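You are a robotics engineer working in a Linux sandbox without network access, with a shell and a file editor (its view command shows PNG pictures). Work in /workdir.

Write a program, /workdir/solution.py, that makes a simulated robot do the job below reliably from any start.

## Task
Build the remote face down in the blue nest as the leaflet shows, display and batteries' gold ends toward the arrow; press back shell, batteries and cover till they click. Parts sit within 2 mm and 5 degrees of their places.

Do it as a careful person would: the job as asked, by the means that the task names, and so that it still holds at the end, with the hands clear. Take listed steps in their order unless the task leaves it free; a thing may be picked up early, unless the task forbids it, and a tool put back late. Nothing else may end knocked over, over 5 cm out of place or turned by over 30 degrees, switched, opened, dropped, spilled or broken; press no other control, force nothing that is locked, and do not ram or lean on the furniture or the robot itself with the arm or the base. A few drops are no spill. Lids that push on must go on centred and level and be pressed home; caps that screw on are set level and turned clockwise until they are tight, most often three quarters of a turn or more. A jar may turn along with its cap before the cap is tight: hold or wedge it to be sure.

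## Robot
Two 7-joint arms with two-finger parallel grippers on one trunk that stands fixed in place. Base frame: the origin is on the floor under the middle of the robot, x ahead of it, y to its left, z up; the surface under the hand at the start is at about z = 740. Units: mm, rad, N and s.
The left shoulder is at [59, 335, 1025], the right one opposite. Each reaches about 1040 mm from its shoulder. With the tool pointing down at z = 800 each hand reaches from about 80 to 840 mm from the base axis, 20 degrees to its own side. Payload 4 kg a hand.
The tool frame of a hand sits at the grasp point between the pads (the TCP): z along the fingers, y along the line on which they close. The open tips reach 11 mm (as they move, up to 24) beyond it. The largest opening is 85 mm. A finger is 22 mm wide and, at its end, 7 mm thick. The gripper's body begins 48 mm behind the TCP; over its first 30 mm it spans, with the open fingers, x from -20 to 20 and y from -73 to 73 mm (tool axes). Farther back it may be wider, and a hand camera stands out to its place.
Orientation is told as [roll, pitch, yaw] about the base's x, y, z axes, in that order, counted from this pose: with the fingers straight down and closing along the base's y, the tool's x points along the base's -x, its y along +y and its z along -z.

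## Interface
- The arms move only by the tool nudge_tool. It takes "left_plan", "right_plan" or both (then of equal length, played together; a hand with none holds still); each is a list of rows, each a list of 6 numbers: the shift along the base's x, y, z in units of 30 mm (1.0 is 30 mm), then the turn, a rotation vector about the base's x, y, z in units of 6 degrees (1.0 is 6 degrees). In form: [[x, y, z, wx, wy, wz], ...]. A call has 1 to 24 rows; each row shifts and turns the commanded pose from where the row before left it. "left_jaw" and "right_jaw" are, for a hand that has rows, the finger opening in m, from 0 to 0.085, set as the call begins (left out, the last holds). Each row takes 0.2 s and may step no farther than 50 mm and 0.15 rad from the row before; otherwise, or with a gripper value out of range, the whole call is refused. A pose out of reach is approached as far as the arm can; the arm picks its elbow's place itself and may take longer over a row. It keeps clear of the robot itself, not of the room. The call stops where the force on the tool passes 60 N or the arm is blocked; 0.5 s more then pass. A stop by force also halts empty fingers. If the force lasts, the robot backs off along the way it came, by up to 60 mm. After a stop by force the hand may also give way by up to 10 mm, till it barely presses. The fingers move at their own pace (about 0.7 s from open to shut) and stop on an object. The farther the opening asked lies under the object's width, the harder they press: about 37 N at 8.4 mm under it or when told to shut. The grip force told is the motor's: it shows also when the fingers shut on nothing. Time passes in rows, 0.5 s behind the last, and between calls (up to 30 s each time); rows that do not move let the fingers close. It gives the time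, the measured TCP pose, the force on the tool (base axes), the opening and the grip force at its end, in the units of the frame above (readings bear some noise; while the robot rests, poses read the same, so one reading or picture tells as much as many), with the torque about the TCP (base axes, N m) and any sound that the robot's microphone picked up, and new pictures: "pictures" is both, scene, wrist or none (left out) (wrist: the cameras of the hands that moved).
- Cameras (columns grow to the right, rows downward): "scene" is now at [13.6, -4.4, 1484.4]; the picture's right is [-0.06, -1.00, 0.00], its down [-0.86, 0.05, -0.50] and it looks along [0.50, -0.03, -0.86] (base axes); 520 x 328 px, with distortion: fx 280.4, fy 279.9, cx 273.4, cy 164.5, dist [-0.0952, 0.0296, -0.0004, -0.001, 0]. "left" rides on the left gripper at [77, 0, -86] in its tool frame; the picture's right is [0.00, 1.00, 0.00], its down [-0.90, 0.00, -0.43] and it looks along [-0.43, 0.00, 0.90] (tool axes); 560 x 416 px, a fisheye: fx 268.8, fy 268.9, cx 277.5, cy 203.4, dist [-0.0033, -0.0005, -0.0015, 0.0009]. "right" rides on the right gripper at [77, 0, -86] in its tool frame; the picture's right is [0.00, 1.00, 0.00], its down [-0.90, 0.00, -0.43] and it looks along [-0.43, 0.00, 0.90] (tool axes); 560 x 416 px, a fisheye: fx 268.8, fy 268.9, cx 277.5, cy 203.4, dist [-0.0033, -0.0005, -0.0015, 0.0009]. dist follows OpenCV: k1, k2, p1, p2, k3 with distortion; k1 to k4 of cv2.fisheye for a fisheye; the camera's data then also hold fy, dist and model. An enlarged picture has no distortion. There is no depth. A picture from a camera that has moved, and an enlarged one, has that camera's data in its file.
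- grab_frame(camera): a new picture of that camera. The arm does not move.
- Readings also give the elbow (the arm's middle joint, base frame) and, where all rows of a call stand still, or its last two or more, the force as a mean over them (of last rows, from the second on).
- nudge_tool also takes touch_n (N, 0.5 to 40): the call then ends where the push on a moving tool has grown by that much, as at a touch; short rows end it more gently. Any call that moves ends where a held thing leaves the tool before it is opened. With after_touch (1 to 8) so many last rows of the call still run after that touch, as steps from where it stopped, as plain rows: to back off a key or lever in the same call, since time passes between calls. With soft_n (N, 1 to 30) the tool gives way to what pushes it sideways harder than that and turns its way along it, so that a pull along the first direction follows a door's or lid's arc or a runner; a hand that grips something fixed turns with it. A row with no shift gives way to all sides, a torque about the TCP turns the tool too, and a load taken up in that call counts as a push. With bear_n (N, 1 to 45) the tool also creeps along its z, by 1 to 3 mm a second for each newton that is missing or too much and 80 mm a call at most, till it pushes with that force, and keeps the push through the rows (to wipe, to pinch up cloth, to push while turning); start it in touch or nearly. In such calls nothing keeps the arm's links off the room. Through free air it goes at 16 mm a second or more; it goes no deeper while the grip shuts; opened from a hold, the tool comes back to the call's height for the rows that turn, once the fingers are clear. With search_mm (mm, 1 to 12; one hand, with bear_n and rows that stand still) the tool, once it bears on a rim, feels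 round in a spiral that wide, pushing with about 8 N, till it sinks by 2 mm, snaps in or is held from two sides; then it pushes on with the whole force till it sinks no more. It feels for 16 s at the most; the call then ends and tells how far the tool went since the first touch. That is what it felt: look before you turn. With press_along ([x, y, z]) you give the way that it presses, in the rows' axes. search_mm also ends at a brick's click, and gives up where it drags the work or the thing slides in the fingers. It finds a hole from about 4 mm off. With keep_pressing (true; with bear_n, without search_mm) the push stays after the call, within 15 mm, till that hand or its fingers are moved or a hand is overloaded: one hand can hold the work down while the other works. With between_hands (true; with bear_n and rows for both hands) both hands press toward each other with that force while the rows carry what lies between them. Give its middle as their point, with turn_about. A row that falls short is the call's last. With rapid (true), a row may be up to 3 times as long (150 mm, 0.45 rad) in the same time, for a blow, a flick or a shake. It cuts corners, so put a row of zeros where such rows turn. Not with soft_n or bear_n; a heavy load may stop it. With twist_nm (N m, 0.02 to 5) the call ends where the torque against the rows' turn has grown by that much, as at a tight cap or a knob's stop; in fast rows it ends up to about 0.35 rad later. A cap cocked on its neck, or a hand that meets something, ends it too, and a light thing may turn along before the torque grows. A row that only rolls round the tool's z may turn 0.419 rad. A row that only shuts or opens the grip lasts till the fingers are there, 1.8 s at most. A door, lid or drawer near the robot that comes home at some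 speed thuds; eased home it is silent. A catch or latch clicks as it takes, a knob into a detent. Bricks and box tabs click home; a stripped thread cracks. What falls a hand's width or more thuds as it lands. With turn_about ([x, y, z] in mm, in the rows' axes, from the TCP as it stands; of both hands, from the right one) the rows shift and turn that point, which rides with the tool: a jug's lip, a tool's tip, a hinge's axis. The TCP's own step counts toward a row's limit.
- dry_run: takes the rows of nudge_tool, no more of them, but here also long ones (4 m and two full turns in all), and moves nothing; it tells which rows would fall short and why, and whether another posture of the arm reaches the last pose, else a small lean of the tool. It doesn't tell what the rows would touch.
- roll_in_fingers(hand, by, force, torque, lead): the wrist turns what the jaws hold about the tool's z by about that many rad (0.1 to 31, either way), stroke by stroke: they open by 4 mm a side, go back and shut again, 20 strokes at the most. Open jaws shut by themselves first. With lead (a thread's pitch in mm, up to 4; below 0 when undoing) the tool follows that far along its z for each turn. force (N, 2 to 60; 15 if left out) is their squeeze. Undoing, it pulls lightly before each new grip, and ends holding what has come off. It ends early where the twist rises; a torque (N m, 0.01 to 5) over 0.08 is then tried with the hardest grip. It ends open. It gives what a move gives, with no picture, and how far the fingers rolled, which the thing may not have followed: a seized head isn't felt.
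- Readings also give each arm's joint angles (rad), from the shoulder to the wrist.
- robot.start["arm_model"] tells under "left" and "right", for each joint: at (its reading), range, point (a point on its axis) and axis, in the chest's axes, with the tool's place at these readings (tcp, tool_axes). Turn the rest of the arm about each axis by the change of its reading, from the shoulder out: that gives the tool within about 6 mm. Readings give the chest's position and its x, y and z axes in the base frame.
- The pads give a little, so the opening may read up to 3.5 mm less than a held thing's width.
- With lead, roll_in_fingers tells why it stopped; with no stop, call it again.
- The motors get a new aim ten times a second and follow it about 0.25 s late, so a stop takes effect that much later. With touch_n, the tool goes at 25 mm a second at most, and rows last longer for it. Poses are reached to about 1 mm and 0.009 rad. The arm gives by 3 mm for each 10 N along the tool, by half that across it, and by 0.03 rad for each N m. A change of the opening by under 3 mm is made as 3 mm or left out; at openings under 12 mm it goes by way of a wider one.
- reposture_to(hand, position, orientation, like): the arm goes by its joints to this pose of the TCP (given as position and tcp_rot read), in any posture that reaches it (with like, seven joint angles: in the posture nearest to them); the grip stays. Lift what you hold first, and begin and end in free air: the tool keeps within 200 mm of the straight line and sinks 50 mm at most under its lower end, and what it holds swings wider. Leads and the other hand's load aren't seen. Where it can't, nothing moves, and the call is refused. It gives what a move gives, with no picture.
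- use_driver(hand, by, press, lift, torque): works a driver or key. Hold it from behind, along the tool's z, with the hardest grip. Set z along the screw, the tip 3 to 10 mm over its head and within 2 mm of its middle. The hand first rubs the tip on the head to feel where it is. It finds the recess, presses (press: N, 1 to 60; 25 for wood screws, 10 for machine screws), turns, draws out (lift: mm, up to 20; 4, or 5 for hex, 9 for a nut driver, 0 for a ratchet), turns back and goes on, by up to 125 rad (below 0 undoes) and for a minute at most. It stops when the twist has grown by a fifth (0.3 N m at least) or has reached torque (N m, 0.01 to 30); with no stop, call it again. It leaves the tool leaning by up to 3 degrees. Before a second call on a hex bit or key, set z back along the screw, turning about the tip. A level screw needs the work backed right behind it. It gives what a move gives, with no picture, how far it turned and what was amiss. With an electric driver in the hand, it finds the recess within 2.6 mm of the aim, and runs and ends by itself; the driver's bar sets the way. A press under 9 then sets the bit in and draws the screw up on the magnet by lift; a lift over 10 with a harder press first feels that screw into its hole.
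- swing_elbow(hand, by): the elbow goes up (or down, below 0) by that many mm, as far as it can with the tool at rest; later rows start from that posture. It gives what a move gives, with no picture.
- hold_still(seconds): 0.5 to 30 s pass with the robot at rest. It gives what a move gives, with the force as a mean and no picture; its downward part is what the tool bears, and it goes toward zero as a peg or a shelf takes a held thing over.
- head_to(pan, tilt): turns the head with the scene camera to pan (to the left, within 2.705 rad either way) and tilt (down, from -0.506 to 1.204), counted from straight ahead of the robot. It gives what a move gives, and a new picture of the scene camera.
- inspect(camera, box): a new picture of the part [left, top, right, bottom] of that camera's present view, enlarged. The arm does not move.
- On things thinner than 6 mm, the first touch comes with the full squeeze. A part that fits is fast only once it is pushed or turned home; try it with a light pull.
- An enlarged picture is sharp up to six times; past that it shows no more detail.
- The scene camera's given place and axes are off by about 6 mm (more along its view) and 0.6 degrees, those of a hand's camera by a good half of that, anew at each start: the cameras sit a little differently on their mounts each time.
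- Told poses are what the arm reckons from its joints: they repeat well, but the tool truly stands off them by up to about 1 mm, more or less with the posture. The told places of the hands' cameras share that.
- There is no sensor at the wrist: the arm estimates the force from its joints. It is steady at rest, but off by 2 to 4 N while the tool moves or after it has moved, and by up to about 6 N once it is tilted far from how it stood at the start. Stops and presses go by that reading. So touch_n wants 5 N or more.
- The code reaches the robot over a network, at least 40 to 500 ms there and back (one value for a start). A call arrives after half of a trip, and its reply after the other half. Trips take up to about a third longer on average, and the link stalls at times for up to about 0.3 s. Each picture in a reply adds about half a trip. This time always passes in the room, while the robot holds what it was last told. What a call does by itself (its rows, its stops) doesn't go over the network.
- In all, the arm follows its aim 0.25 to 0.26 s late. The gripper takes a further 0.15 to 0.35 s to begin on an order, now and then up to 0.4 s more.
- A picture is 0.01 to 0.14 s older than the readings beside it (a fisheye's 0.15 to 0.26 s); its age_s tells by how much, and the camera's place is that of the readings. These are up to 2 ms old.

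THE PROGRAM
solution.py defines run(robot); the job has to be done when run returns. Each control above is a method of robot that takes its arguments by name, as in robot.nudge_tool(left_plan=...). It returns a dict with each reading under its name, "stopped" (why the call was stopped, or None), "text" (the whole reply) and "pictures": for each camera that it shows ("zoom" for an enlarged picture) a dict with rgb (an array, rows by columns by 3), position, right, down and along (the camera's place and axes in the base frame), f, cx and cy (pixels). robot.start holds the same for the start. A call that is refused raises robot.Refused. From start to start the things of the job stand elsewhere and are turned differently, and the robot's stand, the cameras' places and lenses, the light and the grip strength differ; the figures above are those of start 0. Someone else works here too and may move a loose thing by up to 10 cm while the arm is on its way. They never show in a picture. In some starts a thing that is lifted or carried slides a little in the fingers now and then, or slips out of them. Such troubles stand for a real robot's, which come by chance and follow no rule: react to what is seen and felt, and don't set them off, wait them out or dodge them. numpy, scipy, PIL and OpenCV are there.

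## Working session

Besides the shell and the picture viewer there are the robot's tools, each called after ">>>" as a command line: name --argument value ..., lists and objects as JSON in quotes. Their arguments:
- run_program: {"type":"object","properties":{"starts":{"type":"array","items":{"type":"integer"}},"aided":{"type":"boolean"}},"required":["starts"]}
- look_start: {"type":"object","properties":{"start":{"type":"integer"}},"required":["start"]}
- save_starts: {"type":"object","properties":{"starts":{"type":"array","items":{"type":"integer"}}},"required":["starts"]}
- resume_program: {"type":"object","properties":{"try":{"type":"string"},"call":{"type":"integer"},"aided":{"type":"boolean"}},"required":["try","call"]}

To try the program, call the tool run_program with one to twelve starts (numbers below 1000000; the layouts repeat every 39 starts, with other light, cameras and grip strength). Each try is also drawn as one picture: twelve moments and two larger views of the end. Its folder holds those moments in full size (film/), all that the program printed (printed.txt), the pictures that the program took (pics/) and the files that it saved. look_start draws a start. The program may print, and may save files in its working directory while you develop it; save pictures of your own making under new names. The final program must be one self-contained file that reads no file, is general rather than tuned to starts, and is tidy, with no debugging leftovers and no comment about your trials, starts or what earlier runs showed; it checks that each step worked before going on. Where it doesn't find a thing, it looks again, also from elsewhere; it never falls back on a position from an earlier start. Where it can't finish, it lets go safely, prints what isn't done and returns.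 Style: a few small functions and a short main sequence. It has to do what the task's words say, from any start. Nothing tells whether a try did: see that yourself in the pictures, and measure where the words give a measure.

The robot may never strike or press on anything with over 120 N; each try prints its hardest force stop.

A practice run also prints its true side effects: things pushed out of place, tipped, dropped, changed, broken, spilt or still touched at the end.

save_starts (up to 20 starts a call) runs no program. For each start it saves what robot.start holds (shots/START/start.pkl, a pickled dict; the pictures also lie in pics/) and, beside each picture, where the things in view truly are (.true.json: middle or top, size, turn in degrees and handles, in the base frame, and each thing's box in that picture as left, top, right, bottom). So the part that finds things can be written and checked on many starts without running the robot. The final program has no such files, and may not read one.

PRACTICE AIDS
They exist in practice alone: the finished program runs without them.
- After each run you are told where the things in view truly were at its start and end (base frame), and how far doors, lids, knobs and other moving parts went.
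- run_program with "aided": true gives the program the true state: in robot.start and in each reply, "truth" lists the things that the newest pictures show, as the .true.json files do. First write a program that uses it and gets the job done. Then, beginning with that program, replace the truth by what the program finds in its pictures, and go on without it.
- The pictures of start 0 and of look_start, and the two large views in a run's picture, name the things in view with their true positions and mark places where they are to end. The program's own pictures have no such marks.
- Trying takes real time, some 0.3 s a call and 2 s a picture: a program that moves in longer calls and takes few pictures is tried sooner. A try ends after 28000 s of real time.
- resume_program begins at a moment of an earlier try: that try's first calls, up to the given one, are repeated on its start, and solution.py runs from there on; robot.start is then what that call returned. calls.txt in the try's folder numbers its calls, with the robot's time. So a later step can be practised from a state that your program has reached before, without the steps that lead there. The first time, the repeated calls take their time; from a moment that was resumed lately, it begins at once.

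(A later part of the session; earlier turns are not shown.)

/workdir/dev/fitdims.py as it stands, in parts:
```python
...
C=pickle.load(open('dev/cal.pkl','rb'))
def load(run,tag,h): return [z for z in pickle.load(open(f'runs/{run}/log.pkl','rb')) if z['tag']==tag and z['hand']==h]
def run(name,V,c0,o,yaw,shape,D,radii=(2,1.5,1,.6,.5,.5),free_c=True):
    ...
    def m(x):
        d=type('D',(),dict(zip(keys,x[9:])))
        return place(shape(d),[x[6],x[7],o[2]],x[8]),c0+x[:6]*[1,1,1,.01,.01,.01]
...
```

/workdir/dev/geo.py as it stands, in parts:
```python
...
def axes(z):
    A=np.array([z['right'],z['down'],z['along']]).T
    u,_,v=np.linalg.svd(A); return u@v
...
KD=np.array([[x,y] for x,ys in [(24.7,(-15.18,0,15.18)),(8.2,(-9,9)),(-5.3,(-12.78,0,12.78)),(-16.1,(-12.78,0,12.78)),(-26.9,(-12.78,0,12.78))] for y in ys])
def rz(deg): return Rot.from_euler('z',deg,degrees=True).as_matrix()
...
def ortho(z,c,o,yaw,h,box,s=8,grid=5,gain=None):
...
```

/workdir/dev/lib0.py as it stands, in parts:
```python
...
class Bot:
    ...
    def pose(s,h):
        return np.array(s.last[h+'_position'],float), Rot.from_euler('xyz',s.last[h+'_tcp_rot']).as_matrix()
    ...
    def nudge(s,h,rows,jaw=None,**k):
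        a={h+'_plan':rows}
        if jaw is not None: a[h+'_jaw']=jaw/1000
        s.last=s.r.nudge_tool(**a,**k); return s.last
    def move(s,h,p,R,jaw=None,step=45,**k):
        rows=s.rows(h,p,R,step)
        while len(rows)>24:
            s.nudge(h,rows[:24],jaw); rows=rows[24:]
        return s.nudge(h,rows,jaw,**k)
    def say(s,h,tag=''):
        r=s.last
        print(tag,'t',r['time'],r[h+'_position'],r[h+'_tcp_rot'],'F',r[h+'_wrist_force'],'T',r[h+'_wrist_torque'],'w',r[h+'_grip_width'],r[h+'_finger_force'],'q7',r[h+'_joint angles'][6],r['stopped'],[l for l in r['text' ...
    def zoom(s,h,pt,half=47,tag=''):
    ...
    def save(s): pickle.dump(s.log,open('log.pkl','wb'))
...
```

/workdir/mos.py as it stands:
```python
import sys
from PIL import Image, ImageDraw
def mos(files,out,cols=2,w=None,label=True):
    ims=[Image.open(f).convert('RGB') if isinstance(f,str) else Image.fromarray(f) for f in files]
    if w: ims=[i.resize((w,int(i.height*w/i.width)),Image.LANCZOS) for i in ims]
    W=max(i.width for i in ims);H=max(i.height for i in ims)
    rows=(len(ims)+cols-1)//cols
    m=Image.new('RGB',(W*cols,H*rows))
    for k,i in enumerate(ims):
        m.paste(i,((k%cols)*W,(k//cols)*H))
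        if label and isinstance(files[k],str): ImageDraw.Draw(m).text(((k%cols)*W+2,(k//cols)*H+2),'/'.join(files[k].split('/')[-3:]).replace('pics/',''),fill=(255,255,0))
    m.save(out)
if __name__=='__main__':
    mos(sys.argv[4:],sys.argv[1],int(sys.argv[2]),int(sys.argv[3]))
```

View /tmp/m.png

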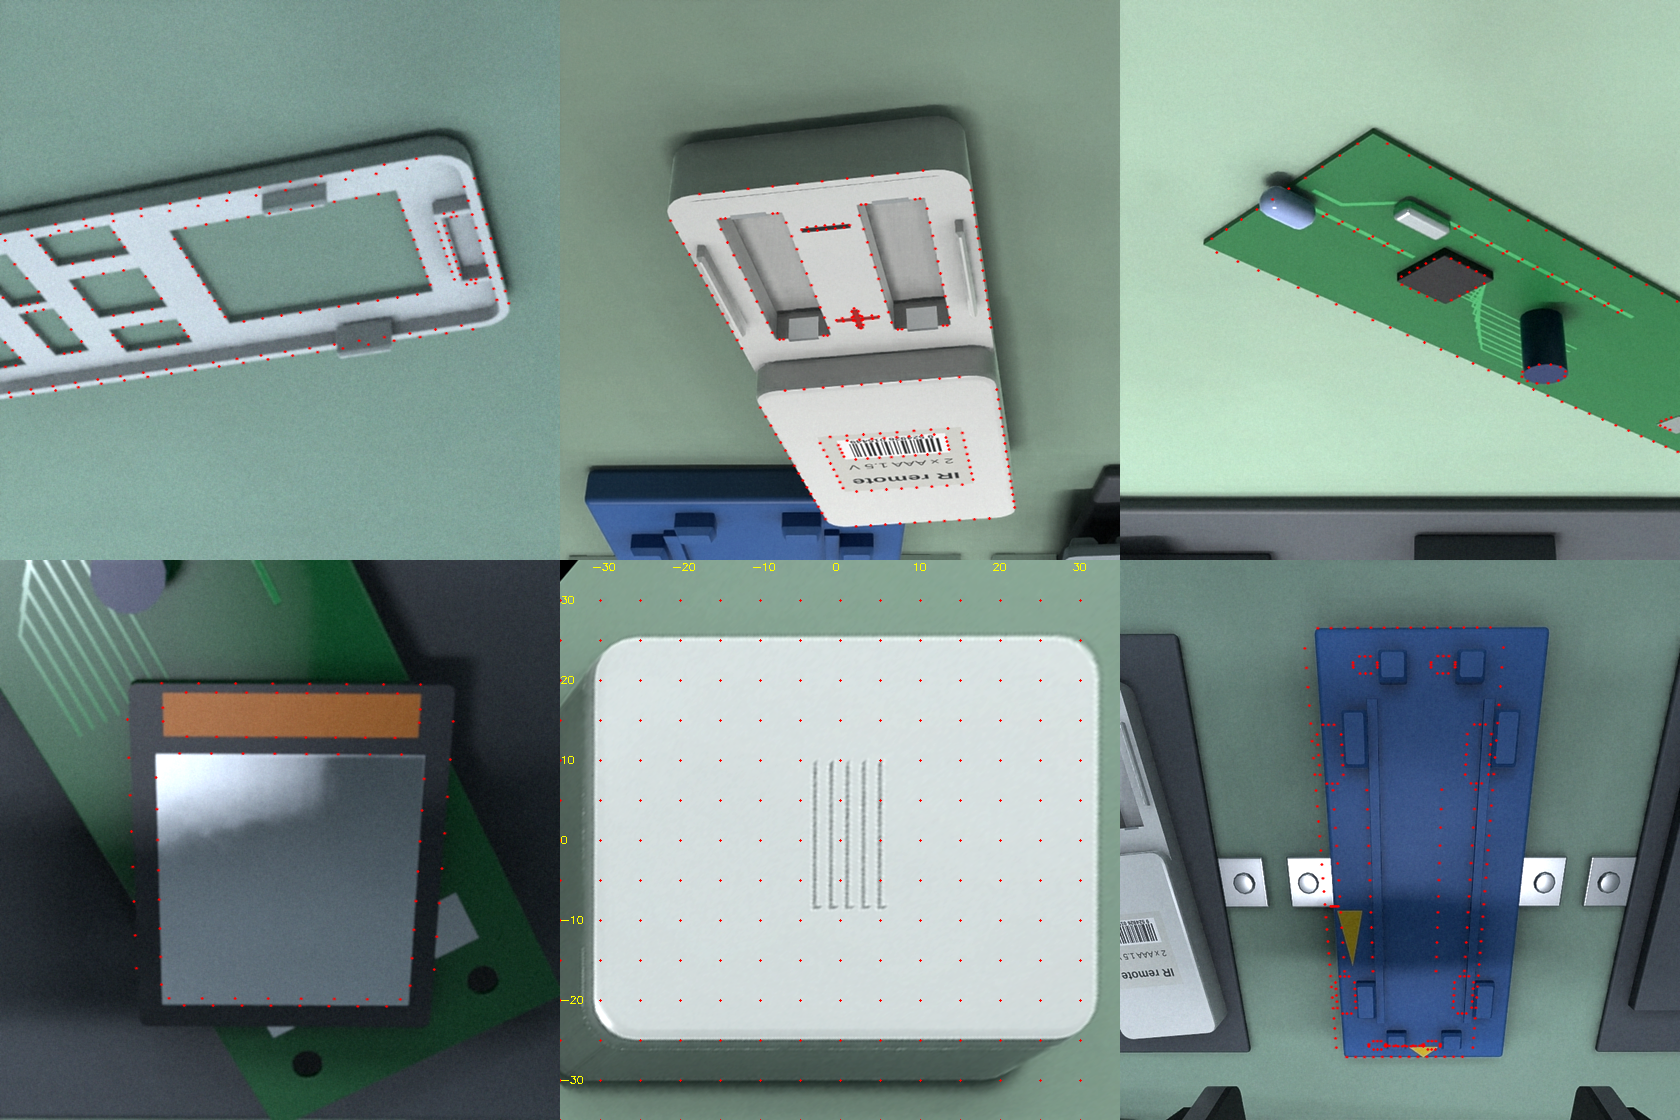

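```bash
cd /workdir; python3 - <<'E'
import sys; sys.path.insert(0,'dev')
from fitdims import *
V=load('007_start0','nest','left'); c=C[0,'left']
a=ortho(V[0],c,[675,45],0,748,(-100,100,-50,50),7)
im,x,c=run('nest',V,C[0,'left'],[675,45,740],0,nest,dict(x0=-95,x1=94,W=41,h=8,h2=8,a0=87,a1=94,aw=7,b0=11,b1=38,by=-34,bw=5,e0=77.5,e1=87,e2=9.5,e3=18,f0=46,f1=66,f2=26,f3=33,H=12,r0=19,r1=22.5,rh=9),(3,2,1.5,1,.6,.5))
b=np.hstack([im[3][100:450],im[0][100:450]])
mos([a,b],'/tmp/m.png',1)
V=load('008_start14','front','left')
im,x,c=run('front',V,C[14,'left']+[0,0,1.3,0,0,0],[492,287,740],107,front,dict(L=76.5,W=25,h=4.5,t=1.6,f=1.5,w0=26.3,w1=63.3,ww=15,a0=4.5,a1=17.5,aw=6.5,a2=11,a3=19.5,b0=-8.6,b1=-1.8,b2=1.2,b3=16.7,c0=-18.5,p=10.8,cl=3.2,q=12.8,cw=5.5,s0=69.8,s1=74.3,sw=9.4,sh=4.5,st=1.2))
E
```

```text
n 752 med 0.138 inl 0.64
nest 6 [ -0.3   -1.88  -0.    -0.44   0.14   0.17 676.08  45.15   0.08] {'x0': -97.73, 'x1': 95.13, 'W': 41.37, 'h': 4.78, 'h2': 0.79, 'a0': 89.87, 'a1': 89.63, 'aw': 7.08, 'b0': 12.5, 'b1': 207.41, 'by': -30.26, 'bw': -0.91, 'e0': 79.62, 'e1': 88.02, 'e2': 6.08, 'e3': 18.03, 'f0': 46.94, 'f1': 65.11, 'f2': 29.78, 'f3': 35.69, 'H': 9.08, 'r0': 17.76, 'r1': 23.9, 'rh': 5.73}
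n 3264 med 0.082 inl 0.79
front 15 [ -0.97  -1.78  -1.51  -0.18   0.41  -0.07 491.95 286.21 106.74] {'L': 77.13, 'W': 25.52, 'h': 3.34, 't': 1.83, 'f': 0.77, 'w0': 27.03, 'w1': 64.64, 'ww': 15.3, 'a0': 5.07, 'a1': 18.25, 'aw': 6.59, 'a2': 10.95, 'a3': 19.61, 'b0': -8.36, 'b1': -1.52, 'b2': 1.21, 'b3': 16.88, 'c0': -18.53, 'p': 10.88, 'cl': 3.22, 'q': 12.86, 'cw': 5.51, 's0': 70.61, 's1': 74.31, 'sw': 9.44, 'sh': 3.2, 'st': 1.21}
```

View /tmp/m.png

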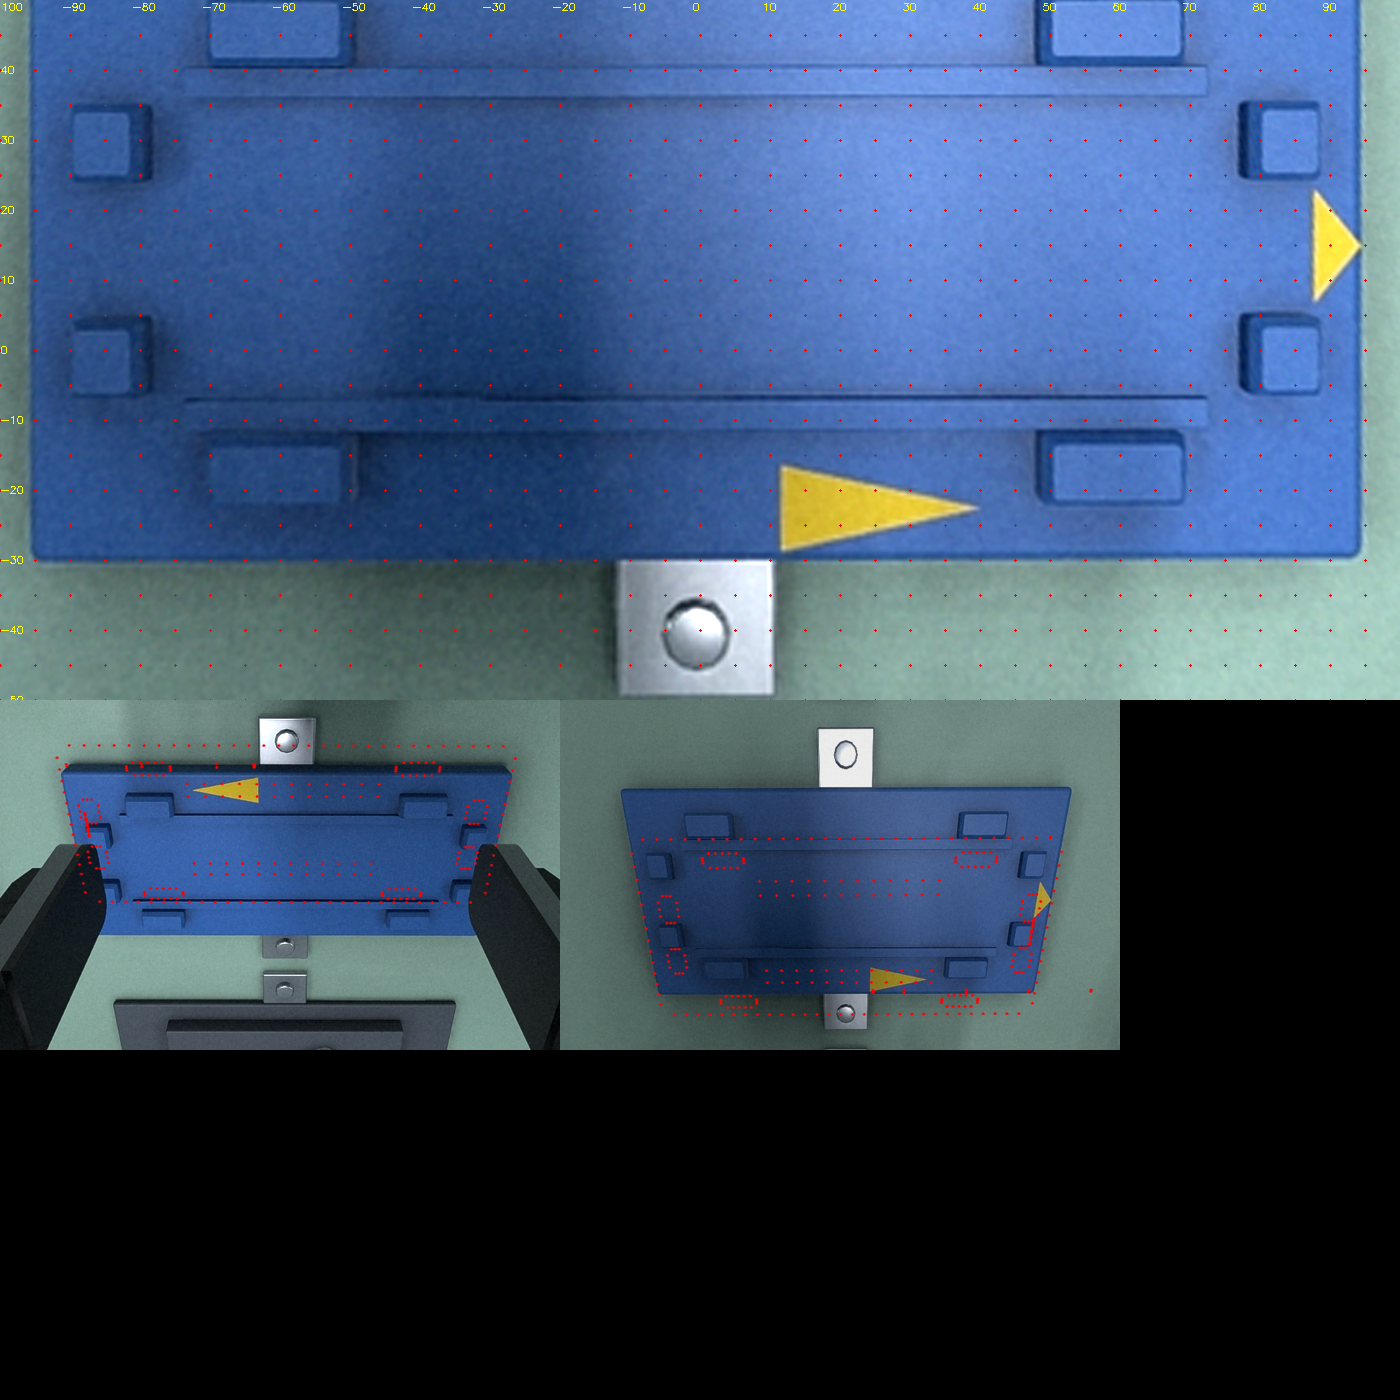

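```bash
cd /workdir; python3 - <<'E'
import sys; sys.path.insert(0,'dev')
from fitdims import *
for h in ('left','right'):
  V=load('007_start0','nest',h)
  im,x,c=run('nest',V,C[0,h],[675,60,740],0,nest,dict(x0=-94.5,x1=94.5,W=44,h=8,h2=8,a0=88,a1=94.5,aw=8,b0=12,b1=40,by=-37,bw=6,e0=80,e1=87.5,e2=10.5,e3=19.5,f0=50,f1=68.5,f2=28,f3=35.5,H=13,r0=21.3,r1=25.5,rh=9),(2,1.5,1,.6,.5))
  if h=='left': b=np.hstack([im[3][100:450],im[0][100:450]])
L=pickle.load(open('runs/008_start15/log.pkl','rb'))
V=[z for z in L if z['tag']=='bat'][:4]; c=C[15,'right']
a=np.hstack([ortho(V[0],c,[627,-206],0,757,(-35,35,-22,22),8),ortho(V[2],c,[627,-206],0,757,(-35,35,-22,22),8)])
mos([np.vstack([b,a])],'/tmp/m.png',1)
E
```

```text
n 1652 med 0.095 inl 0.81
nest 6 [ -0.23   0.05  -0.    -0.01   0.11   0.23 674.7   60.07   0.04] {'x0': -94.5, 'x1': 94.61, 'W': 44.7, 'h': 9.54, 'h2': 10.65, 'a0': 87.35, 'a1': 94.01, 'aw': 8.56, 'b0': 11.84, 'b1': 40.97, 'by': -36.98, 'bw': 6.23, 'e0': 78.02, 'e1': 85.64, 'e2': 10.72, 'e3': 19.25, 'f0': 49.18, 'f1': 66.81, 'f2': 26.84, 'f3': 34.39, 'H': 15.78, 'r0': 21.66, 'r1': 25.2, 'rh': 11.69}
n 1692 med 0.062 inl 0.92
nest 6 [ -1.51   0.32  -0.    -0.02   0.76  -0.06 674.91  59.98  -0.08] {'x0': -94.26, 'x1': 94.58, 'W': 44.74, 'h': 10.7, 'h2': 12.86, 'a0': 86.81, 'a1': 93.47, 'aw': 8.59, 'b0': 11.77, 'b1': 40.83, 'by': -36.72, 'bw': 6.17, 'e0': 77.5, 'e1': 85.12, 'e2': 10.64, 'e3': 19.09, 'f0': 48.83, 'f1': 66.27, 'f2': 26.63, 'f3': 34.17, 'H': 18.15, 'r0': 21.48, 'r1': 24.97, 'rh': 14.41}
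```

View /tmp/m.png

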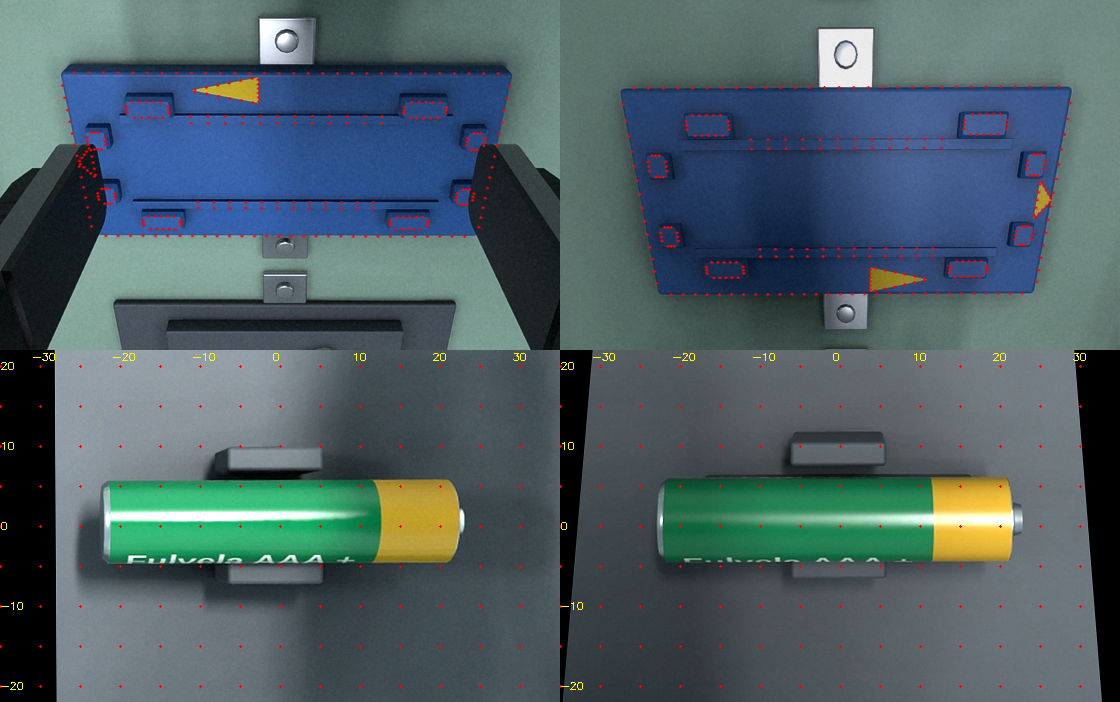

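```bash
cd /workdir
cat dev/lib0.py - > solution.py <<'E'
def run(robot):
    b=Bot(robot); h='left'
    def err(tag,p,R):
        q,Q=b.pose(h)
        print(tag,b.last['time'],(q-p).round(1),np.degrees(Rot.from_matrix(Q@R.T).as_rotvec()).round(1),b.last[h+'_wrist_force'],np.round(b.last[h+'_joint angles'],2)[[2,6]],b.last['stopped'] or '')
    p=np.array([520,250,830.]);R=np.eye(3)
    b.move(h,p,R); err('go',p,R)
    for i in range(2): b.nudge(h,[[0]*6]*2); err('still',p,R)
    for i in range(4): b.move(h,p,R); err('fix',p,R)
    for i in range(4):
        p=p-[0,0,5]; b.move(h,p,R); err('down5',p,R)
    for i in range(3):
        p=p-[0,0,5]; b.move(h,p,R,step=1); err('down5 slow',p,R)
    for i in range(3):
        p=p+[.3,.3,0]; b.move(h,p,R); err('side.3',p,R)
    R=rz(90);p=np.array([620,60,810.]); b.move(h,p,R); err('go',p,R)
    for i in range(3): b.move(h,p,R); err('fix',p,R)
    for i in range(2):
        p=p-[0,0,8]; b.move(h,p,R,touch_n=5); err('down8 touch',p,R)
    R=rz(0);p=np.array([500,250,790.]); b.move(h,p+[0,0,30],R)
    for w in (85,70,50,40,25,10,0):
        b.move(h,p,R,jaw=w); b.nudge(h,[[0]*6]*3)
        b.move(h,p-[0,0,45],R,touch_n=6,step=3); b.say(h,f'w{w}')
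        b.move(h,b.pose(h)[0]+[0,0,3],R); b.move(h,b.pose(h)[0]-[0,0,6],R,touch_n=5,step=.5); b.say(h,f'w{w}')
        b.move(h,p,R)
    print(b.last['text'])
E
```

```text
(no output)
```

>>> run_program --starts '[0]' --aided true

```text
start 0: the program ran to its end; ended at 112 s after 66 calls; force stops 0; side effects: none; picture: runs/009_start0/film.png
truly, at the start (base frame, mm): front shell middle [703.0, 242.0, 757.0], turned 122.0 degrees; rubber keypad middle [466.0, 88.0, 743.0], turned 180.0 degrees; display middle [725.0, 275.0, 754.0], turned -90.0 degrees; circuit board middle [653.0, 429.0, 750.0], turned -125.0 degrees; infrared window middle [676.0, -205.0, 749.0], turned -86.0 degrees; back shell middle [674.0, -80.0, 753.0], turned -85.0 degrees; small battery middle [627.0, -156.0, 757.0], turned -90.0 degrees; small battery middle [627.0, -231.0, 757.0], turned -90.0 degrees; battery cover middle [702.0, -355.0, 743.0], turned 117.0 degrees
truly, at the end (base frame, mm): front shell middle [703.0, 242.0, 757.0], turned 122.0 degrees; rubber keypad middle [466.0, 88.0, 743.0], turned 180.0 degrees; display middle [725.0, 275.0, 754.0], turned -90.0 degrees; circuit board middle [653.0, 429.0, 750.0], turned -125.0 degrees; infrared window middle [676.0, -205.0, 749.0], turned -86.0 degrees; back shell middle [674.0, -80.0, 753.0], turned -85.0 degrees; small battery middle [627.0, -156.0, 757.0], turned -90.0 degrees; small battery middle [627.0, -231.0, 757.0], turned -90.0 degrees; battery cover middle [702.0, -355.0, 743.0], turned 117.0 degrees
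 far along as the tool got 
w25 t 84.7 [499.8, 250.6, 763.8] [0.0, 0.002, 0.007] F [1.5, 0.5, 1.5] T [-0.11, 0.26, 0.18] w 25.2 0.1 q7 2.37 stopped in row 12 (left hand): the force on the tool changed by as much as was asked; the commanded pose now lies on the row's line, as far along as the tool got 
w25 t 88.7 [499.9, 250.5, 763.8] [0.0, 0.002, -0.002] F [1.5, 0.4, -0.2] T [-0.01, 0.17, 0.01] w 25.2 0.0 q7 2.375 stopped in row 11 (left hand): the force on the tool changed by as much as was asked; the commanded pose now lies on the row's line, as far along as the tool got 
w10 t 95.7 [499.6, 250.5, 764.2] [-0.002, -0.002, 0.005] F [2.2, 0.1, 0.2] T [-0.16, 0.08, 0.09] w 10.4 0.1 q7 2.363 stopped in row 11 (left hand): the force on the tool changed by as much as was asked; the commanded pose now lies on the row's line, as far along as the tool got 
w10 t 99.8 [499.3, 250.5, 764.1] [-0.002, -0.002, -0.003] F [1.9, 0.3, 1.6] T [-0.19, 0.1, 0.0] w 10.4 0.1 q7 2.37 stopped in row 11 (left hand): the force on the tool changed by as much as was asked; the commanded pose now lies on the row's line, as far along as the tool got 
w0 t 107.0 [499.2, 250.3, 763.7] [-0.003, 0.0, 0.004] F [1.8, -0.6, 1.7] T [-0.03, 0.23, 0.03] w 0.0 27.4 q7 2.367 stopped in row 11 (left hand): the force on the tool changed by as much as was asked; the commanded pose now lies on the row's line, as far along as the tool got 
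w0 t 111.0 [499.7, 250.3, 763.7] [0.002, 0.0, 0.0] F [2.8, 0.8, 0.1] T [-0.23, 0.39, -0.17] w 0.0 26.9 q7 2.361 stopped in row 11 (left hand): the force on the tool changed by as much as was asked; the commanded pose now lies on the row's line, as far along as the tool got 
time: 112.0
left_position: [500.0, 249.8, 790.7]
left_tcp_rot: [0.002, -0.002, 0.0]
left_wrist_force: [1.4, 1.0, 0.9]
left_wrist_torque: [-0.28, 0.14, -0.04]
left_grip_width: 0.0
left_finger_force: 26.8
left_joint angles: [-0.22, 0.777, -0.618, 1.824, 0.642, 0.749, 2.393]
left_elbow: [344.0, 400.0, 1328.0]
right_position: [479.1, -256.4, 1018.1]
right_tcp_rot: [0.0, 0.0, 0.0]
right_wrist_force: [1.1, -1.9, -0.9]
right_wrist_torque: [0.32, 0.09, -0.08]
right_grip_width: 85.1
right_finger_force: 0.0
right_joint angles: [-0.461, 0.464, -0.955, 1.559, 0.387, 1.319, 2.601]
right_elbow: [221.0, -419.0, 1403.0]
left joints allow a turn about the tool's z of: [1.047, -6.283]
chest position: [0.0, -0.1, 1024.9]
chest axes: [[1.0, 0.0, 0.0], [0.0, 1.0, 0.0], [0.0, 0.0, 1.0]]
head pan, tilt: [-0.063, 1.045]
```

```bash
cd /workdir; sed 's/stopped in.*//' runs/009_start0/printed.txt | head -37 | cut -c1-130
```

```text
go 1.9 [-0.7  0.2 -0.3] [0.  0.2 0. ] [1.5, 0.6, -0.6] [-0.63  2.5 ] 
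still 3.1 [ 0.2  0.2 -0.4] [0. 0. 0.] [0.9, -0.5, -0.9] [-0.63  2.5 ] 
still 4.4 [ 0.2  0.2 -0.4] [0. 0. 0.] [0.5, -0.4, -1.0] [-0.63  2.5 ] 
fix 5.4 [ 0.2  0.2 -0.4] [0. 0. 0.] [0.8, -0.6, -0.7] [-0.63  2.5 ] 
fix 6.5 [-0.7  0.3  0.7] [0. 0. 0.] [1.5, -0.3, 0.1] [-0.63  2.5 ] 
fix 7.5 [-0.1 -0.9 -0.4] [0. 0. 0.] [1.3, 1.3, -0.3] [-0.63  2.5 ] 
fix 8.6 [ 0.3  0.4 -0.3] [0. 0. 0.] [1.8, 1.6, 0.1] [-0.63  2.5 ] 
down5 9.6 [0.3 0.2 0.4] [0. 0. 0.] [0.6, -0.2, 0.0] [-0.62  2.5 ] 
down5 10.6 [-0.2  0.1 -0.1] [0. 0. 0.] [0.9, 0.4, 1.3] [-0.62  2.49] 
down5 11.6 [-0.4 -0.8  0.1] [0.  0.1 0. ] [2.3, 1.0, -1.5] [-0.61  2.48] 
down5 12.7 [0.9 0.7 0.2] [0. 0. 0.] [2.8, 0.8, -0.1] [-0.61  2.48] 
down5 slow 14.7 [ 0.1 -0.1 -0.7] [0. 0. 0.] [1.8, 0.9, -1.1] [-0.6   2.47] 
down5 slow 16.5 [-0.2  0.1 -0.2] [0.  0.1 0. ] [1.2, 0.0, 1.7] [-0.6   2.47] 
down5 slow 18.4 [ 0.  -0.1  0.1] [0. 0. 0.] [2.0, 1.1, -0.1] [-0.59  2.46] 
side.3 19.4 [-0.2 -0.3  0.4] [0. 0. 0.] [1.9, 1.1, -0.2] [-0.59  2.46] 
side.3 20.4 [-0.4  0.3 -0.9] [0. 0. 0.] [2.1, -0.2, -0.1] [-0.59  2.46] 
side.3 21.4 [0.3 0.2 0.4] [0. 0. 0.] [1.5, -0.9, -0.8] [-0.59  2.47] 
go 24.7 [-0.4  0.3 -0.3] [0.1 0.3 0.2] [2.5, 0.9, -1.3] [-0.19  1.01] 
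fix 25.7 [0.6 0.1 0.4] [ 0.  -0.3  0.1] [1.6, 0.3, 0.2] [-0.19  1.01] 
fix 26.7 [-0.6  0.2  0. ] [-0.  -0.3 -0.4] [1.5, 0.1, -0.5] [-0.19  1.02] 
fix 27.7 [ 0.5  0.  -1. ] [-0.   0.2  0.1] [1.7, 1.1, -0.3] [-0.19  1.02] 
down8 touch 28.8 [-0.4  0.   0.7] [-0.   0.2  0.1] [3.2, 0.5, -1.2] [-0.19  1.02] 
down8 touch 30.0 [ 0.  -0.2  0.5] [-0.   0.2  0.1] [2.3, 1.0, -0.2] [-0.19  1.01] 
w85 t 39.8 [500.9, 249.8, 750.9] [0.002, -0.002, -0.003] F [1.3, 0.2, 0.1] T [-0.17, -0.02, 0.02] w 85.1 0.5 q7 2.377 
w85 t 43.8 [500.7, 249.6, 750.5] [0.0, 0.002, 0.005] F [3.1, 2.1, 0.2] T [-0.4, 0.56, -0.02] w 85.1 0.4 q7 2.374 
w70 t 51.4 [499.2, 250.6, 756.3] [0.0, -0.002, 0.003] F [2.4, 2.3, 1.7] T [-0.4, 0.3, 0.04] w 70.3 0.3 q7 2.372 
w70 t 54.8 [500.1, 250.4, 756.2] [0.002, 0.007, -0.005] F [1.6, 1.7, 1.6] T [-0.32, 0.23, 0.1] w 70.3 0.0 q7 2.388 
w50 t 62.1 [499.1, 249.1, 760.9] [0.0, 0.0, -0.004] F [1.6, 0.5, 2.2] T [-0.12, 0.18, -0.03] w 50.3 0.5 q7 2.377 
w50 t 66.1 [500.2, 249.8, 760.9] [-0.001, -0.001, -0.004] F [1.1, 0.4, 0.7] T [-0.1, 0.23, -0.07] w 50.3 0.0 q7 2.379 
w40 t 73.5 [499.2, 250.0, 762.3] [0.0, -0.004, 0.004] F [2.4, 1.2, 1.6] T [-0.18, 0.43, 0.08] w 40.3 0.0 q7 2.368 
w40 t 77.5 [499.5, 249.8, 762.4] [0.0, 0.0, -0.002] F [1.4, 1.4, 0.3] T [-0.17, 0.09, 0.12] w 40.3 0.0 q7 2.375 
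w25 t 84.7 [499.8, 250.6, 763.8] [0.0, 0.002, 0.007] F [1.5, 0.5, 1.5] T [-0.11, 0.26, 0.18] w 25.2 0.1 q7 2.37 
w25 t 88.7 [499.9, 250.5, 763.8] [0.0, 0.002, -0.002] F [1.5, 0.4, -0.2] T [-0.01, 0.17, 0.01] w 25.2 0.0 q7 2.375 
w10 t 95.7 [499.6, 250.5, 764.2] [-0.002, -0.002, 0.005] F [2.2, 0.1, 0.2] T [-0.16, 0.08, 0.09] w 10.4 0.1 q7 2.363 
w10 t 99.8 [499.3, 250.5, 764.1] [-0.002, -0.002, -0.003] F [1.9, 0.3, 1.6] T [-0.19, 0.1, 0.0] w 10.4 0.1 q7 2.37 
w0 t 107.0 [499.2, 250.3, 763.7] [-0.003, 0.0, 0.004] F [1.8, -0.6, 1.7] T [-0.03, 0.23, 0.03] w 0.0 27.4 q7 2.367 
w0 t 111.0 [499.7, 250.3, 763.7] [0.002, 0.0, 0.0] F [2.8, 0.8, 0.1] T [-0.23, 0.39, -0.17] w 0.0 26.9 q7 2.361 
```

```bash
cd /workdir; python3 - <<'E'
import sys; sys.path.insert(0,'dev')
from geo import *
np.set_printoptions(suppress=True,linewidth=200,precision=3)
L=pickle.load(open('runs/008_start15/log.pkl','rb'))
D=[];W=[]
R0=np.diag([-1.,1,-1])
for z in L[:50]:
    A=axes(z); T=z['R']@R0
    M=np.array([[0,1,0],[-.9026,0,-.4305],[-.4305,0,.9026]]).T
    Tc=A@M.T
    D.append(z['position']-Tc@[77,0,-86]-z['tcp']); W.append(np.degrees(Rot.from_matrix(T.T@Tc).as_rotvec()))
D=np.array(D);W=np.array(W)
print(D[:14].round(1).tolist()); print(D.mean(0),D.std(0),W.mean(0),W.std(0))
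E
cat dev/lib0.py - > solution.py <<'E'
def run(robot):
    b=Bot(robot); h='left'
    M=np.array([[0,1,0],[-.9026,0,-.4305],[-.4305,0,.9026]]).T
    cp,cR=b.pose(h); cR=np.eye(3)
    def go(tag,p,R,step=45,still=0,**k):
        nonlocal cp,cR
        d=p-cp; w=Rot.from_matrix(R@cR.T).as_rotvec()
        n=max(1,int(np.ceil(max(np.linalg.norm(d)/step,np.linalg.norm(w)/.14))))
        b.nudge(h,[list(d/n/30)+list(w/n/np.radians(6))]*n+[[0]*6]*still,**k); cp,cR=p,R
        q,Q=b.pose(h)
        z=robot.inspect(camera=h,box=[200,200,240,240])['pictures']['zoom']
        T=np.array([z['right'],z['down'],z['along']]).T@M.T
        print(tag.ljust(8),(q-p).round(1),np.degrees(Rot.from_matrix(Q@R.T).as_rotvec()).round(1),'cam',(z['position']-T@[77,0,-86]-p).round(1),np.degrees(Rot.from_matrix(T@R0@R.T).as_rotvec()).round(2),b.last['stopped'] or '')
    p=np.array([520,250,830.]);R=np.eye(3)
    go('go',p,R); go('still',p,R)
    for i in range(4): p=p-[0,0,5]; go('down5',p,R)
    for i in range(6): p=p+[.15,.15,0]; go('side.15',p,R)
    for i in range(4): p=p-[.15,.15,0]; go('back.15',p,R)
    R=rz(90);p=np.array([620,60,810.]); go('go',p,R,still=2); go('still',p,R)
    for i in range(3): R=rz(.1)@R; go('turn.1',p,R)
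    for i in range(3): p=p-[0,0,4]; go('touch',p,R,touch_n=6)
    for i in range(2): p=p-[0,0,4]; go('slow',p,R,step=1)
    p=p+[0,0,40]; go('up',p,R,still=2)
    p=p-[0,0,40]; go('down',p,R,still=2)
E
```

```text
[[0.3, 0.3, -0.1], [0.2, 0.3, 0.0], [0.2, -0.3, 0.0], [0.1, 0.7, 0.5], [0.6, 0.0, 0.1], [0.3, -0.1, 0.4], [0.3, 0.0, -0.5], [0.2, -0.0, 0.1], [0.1, 0.1, -0.0], [-0.1, 0.1, 0.3], [0.2, 0.0, 0.4], [0.2, 0.1, 0.5], [-0.1, -0.2, 0.0], [0.3, 0.4, 0.6]]
[0.187 0.011 0.156] [0.291 0.31  0.274] [-0.01   0.024 -0.052] [0.046 0.048 0.037]
```

>>> run_program --starts '[0]' --aided true

```text
start 0: the program ran to its end; ended at 48 s after 56 calls; force stops 0; side effects: none; picture: runs/010_start0/film.png
truly, at the start (base frame, mm): front shell middle [703.0, 242.0, 757.0], turned 122.0 degrees; rubber keypad middle [466.0, 88.0, 743.0], turned 180.0 degrees; display middle [725.0, 275.0, 754.0], turned -90.0 degrees; circuit board middle [653.0, 429.0, 750.0], turned -125.0 degrees; infrared window middle [676.0, -205.0, 749.0], turned -86.0 degrees; back shell middle [674.0, -80.0, 753.0], turned -85.0 degrees; small battery middle [627.0, -156.0, 757.0], turned -90.0 degrees; small battery middle [627.0, -231.0, 757.0], turned -90.0 degrees; battery cover middle [702.0, -355.0, 743.0], turned 117.0 degrees
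truly, at the end (base frame, mm): front shell middle [703.0, 242.0, 757.0], turned 122.0 degrees; rubber keypad middle [466.0, 88.0, 743.0], turned 180.0 degrees; display middle [725.0, 275.0, 754.0], turned -90.0 degrees; circuit board middle [653.0, 429.0, 750.0], turned -125.0 degrees; infrared window middle [676.0, -205.0, 749.0], turned -86.0 degrees; back shell middle [674.0, -80.0, 753.0], turned -85.0 degrees; small battery middle [627.0, -156.0, 757.0], turned -90.0 degrees; small battery middle [627.0, -231.0, 757.0], turned -90.0 degrees; battery cover middle [702.0, -355.0, 743.0], turned 117.0 degrees; leaflet middle [926.0, -7.0, 873.0], turned -95.0 degrees
go       [-0.7  0.2 -0.3] [0.  0.2 0. ] cam [-0.   0.6 -0. ] [0.   0.01 0.01] 
still    [ 0.1  0.2 -0.5] [0. 0. 0.] cam [ 0.4  0.4 -0.2] [-0.01  0.01  0.02] 
down5    [ 0.5  0.3 -0.3] [0. 0. 0.] cam [ 0.3  0.6 -0.2] [-0.01  0.01  0.02] 
down5    [-0.3  0.2 -0.6] [0. 0. 0.] cam [ 0.   0.6 -0.7] [-0.03  0.04 -0.  ] 
down5    [ 0.2  0.3 -0.3] [0.  0.1 0. ] cam [ 0.1  0.7 -0.3] [-0.01  0.05  0.03] 
down5    [-0.1  0.5 -0.6] [0. 0. 0.] cam [ 0.1  0.7 -0.1] [-0.03  0.02  0.03] 
side.15  [-0.2  0.4 -0.4] [0. 0. 0.] cam [-0.1  0.6 -0. ] [-0.03  0.02  0.04] 
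side.15  [-0.4  0.3 -0.4] [0. 0. 0.] cam [-0.2  0.4 -0. ] [-0.03  0.02  0.04] 
side.15  [-0.5  0.1 -0.4] [0. 0. 0.] cam [-0.4  0.3 -0. ] [-0.03  0.02  0.04] 
side.15  [-0.5  1.2 -0.2] [0. 0. 0.] cam [-0.4  1.  -0. ] [-0.03  0.01  0.01] 
side.15  [-0.6  0.9 -0.2] [0. 0. 0.] cam [-0.6  0.8 -0. ] [-0.03  0.01  0.01] 
side.15  [ 0.2  0.5 -0.2] [0. 0. 0.] cam [ 0.2  0.6 -0. ] [-0.02  0.02  0.02] 
back.15  [ 0.4  0.6 -0.2] [0. 0. 0.] cam [0.3 0.7 0.1] [-0.02  0.01  0.02] 
back.15  [ 0.4  0.8 -0.3] [0. 0. 0.] cam [0.5 0.9 0.1] [-0.02  0.01  0.02] 
back.15  [ 0.7  0.9 -0.3] [0. 0. 0.] cam [-0.5  1.1 -0.1] [-0.02  0.08  0.01] 
back.15  [ 0.2  1.1 -0.5] [0. 0. 0.] cam [ 0.3  1.3 -0. ] [-0.02  0.03  0.02] 
go       [-0.5  0.  -0.4] [ 0.   0.2 -0.1] cam [-0.5  0.4 -0. ] [-0.04  0.13 -0.11] 
still    [-0.5  0.  -0.2] [ 0.   0.2 -0.1] cam [-0.5  0.4 -0. ] [-0.04  0.13 -0.12] 
turn.1   [-0.5  0.1 -0.2] [ 0.   0.1 -0.2] cam [-0.5  0.4 -0. ] [-0.04  0.13 -0.22] 
turn.1   [-0.4  0.2 -0.3] [-0.   0.2  0.2] cam [-0.5  0.6  0.2] [-0.02  0.13  0.17] 
turn.1   [-0.5  0.1 -0.2] [-0.   0.1  0.1] cam [-0.5  0.6  0.2] [-0.03  0.13  0.06] 
touch    [-0.5  0.4 -0.6] [-0.   0.2  0.1] cam [-0.7  0.3 -0.2] [-0.03  0.17  0.07] 
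touch    [-0.1  0.  -0.8] [-0.   0.2  0.1] cam [-0.5  0.5 -0.2] [-0.02  0.14  0.08] 
touch    [-0.3 -0.2 -0.2] [-0.   0.1  0.1] cam [-0.2  0.2 -0.1] [-0.02  0.13  0.08] 
slow     [-0.1 -0.1 -0.7] [-0.   0.2  0.1] cam [ 0.   0.3 -0.5] [-0.03  0.14  0.07] 
slow     [ 0.1 -0.2 -0.3] [-0.   0.2  0.1] cam [ 0.1  0.2 -0.2] [-0.03  0.13  0.09] 
up       [ 0.4  0.1 -0.1] [-0.   0.1  0.1] cam [0.2 0.5 0.1] [-0.03  0.11  0.07] 
down     [-0.3  0.2 -0.8] [-0.   0.2  0.1] cam [-0.1  0.4 -0.4] [-0.06  0.13  0.08]
```

```bash
cd /workdir; cat dev/lib0.py - > solution.py <<'E'
def run(robot):
    b=Bot(robot); h='left'
    cp,cR=b.pose(h); cR=np.eye(3)
    def go(tag,p,R,step=45,still=0,**k):
        nonlocal cp,cR
        d=p-cp; w=Rot.from_matrix(R@cR.T).as_rotvec()
        n=max(1,int(np.ceil(max(np.linalg.norm(d)/step,np.linalg.norm(w)/.14))))
        b.nudge(h,[list(d/n/30)+list(w/n/np.radians(6))]*n+[[0]*6]*still,**k); cp,cR=p,R
        z=b.zoom(h,[466,88,746],100,tag); z['cmd']=p; z['cR']=R
    p=np.array([466,88,790.]);R=rz(90)
    go('go',p,R); go('still',p,R)
    for i in range(7): p=p+[.15,.15,0]; go('side.15',p,R)
    for i in range(7): p=p-[.15,.15,0]; go('back.15',p,R)
    for i in range(4): R=rz(.1)@R; go('turn.1',p,R)
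    for i in range(3): R=rz(-.1)@R; go('turn-.1',p,R)
    for i in range(3): p=p-[0,0,4]; go('touch',p,R,touch_n=6)
    for i in range(2): p=p-[0,0,4]; go('slow',p,R,step=1)
    for d in ([0,0,25],[25,0,0],[0,25,0]):
      for s in (1,-1):
        if d[2] and s<0: continue
        go('off',p+s*np.array(d),R); go('ret',p,R); go('still',p,R)
    b.save()
E
```

```text
(no output)
```

>>> run_program --starts '[0]' --aided true

```text
start 0: the program ran to its end; ended at 69 s after 86 calls; force stops 0; side effects: none; picture: runs/011_start0/film.png
truly, at the start (base frame, mm): front shell middle [703.0, 242.0, 757.0], turned 122.0 degrees; rubber keypad middle [466.0, 88.0, 743.0], turned 180.0 degrees; display middle [725.0, 275.0, 754.0], turned -90.0 degrees; circuit board middle [653.0, 429.0, 750.0], turned -125.0 degrees; infrared window middle [676.0, -205.0, 749.0], turned -86.0 degrees; back shell middle [674.0, -80.0, 753.0], turned -85.0 degrees; small battery middle [627.0, -156.0, 757.0], turned -90.0 degrees; small battery middle [627.0, -231.0, 757.0], turned -90.0 degrees; battery cover middle [702.0, -355.0, 743.0], turned 117.0 degrees
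truly, at the end (base frame, mm): front shell middle [703.0, 242.0, 757.0], turned 122.0 degrees; rubber keypad middle [466.0, 88.0, 743.0], turned 180.0 degrees; display middle [725.0, 275.0, 754.0], turned -90.0 degrees; circuit board middle [653.0, 429.0, 750.0], turned -125.0 degrees; infrared window middle [676.0, -205.0, 749.0], turned -86.0 degrees; back shell middle [674.0, -80.0, 753.0], turned -85.0 degrees; small battery middle [627.0, -156.0, 757.0], turned -90.0 degrees; small battery middle [627.0, -231.0, 757.0], turned -90.0 degrees; battery cover middle [702.0, -355.0, 743.0], turned 117.0 degrees
```

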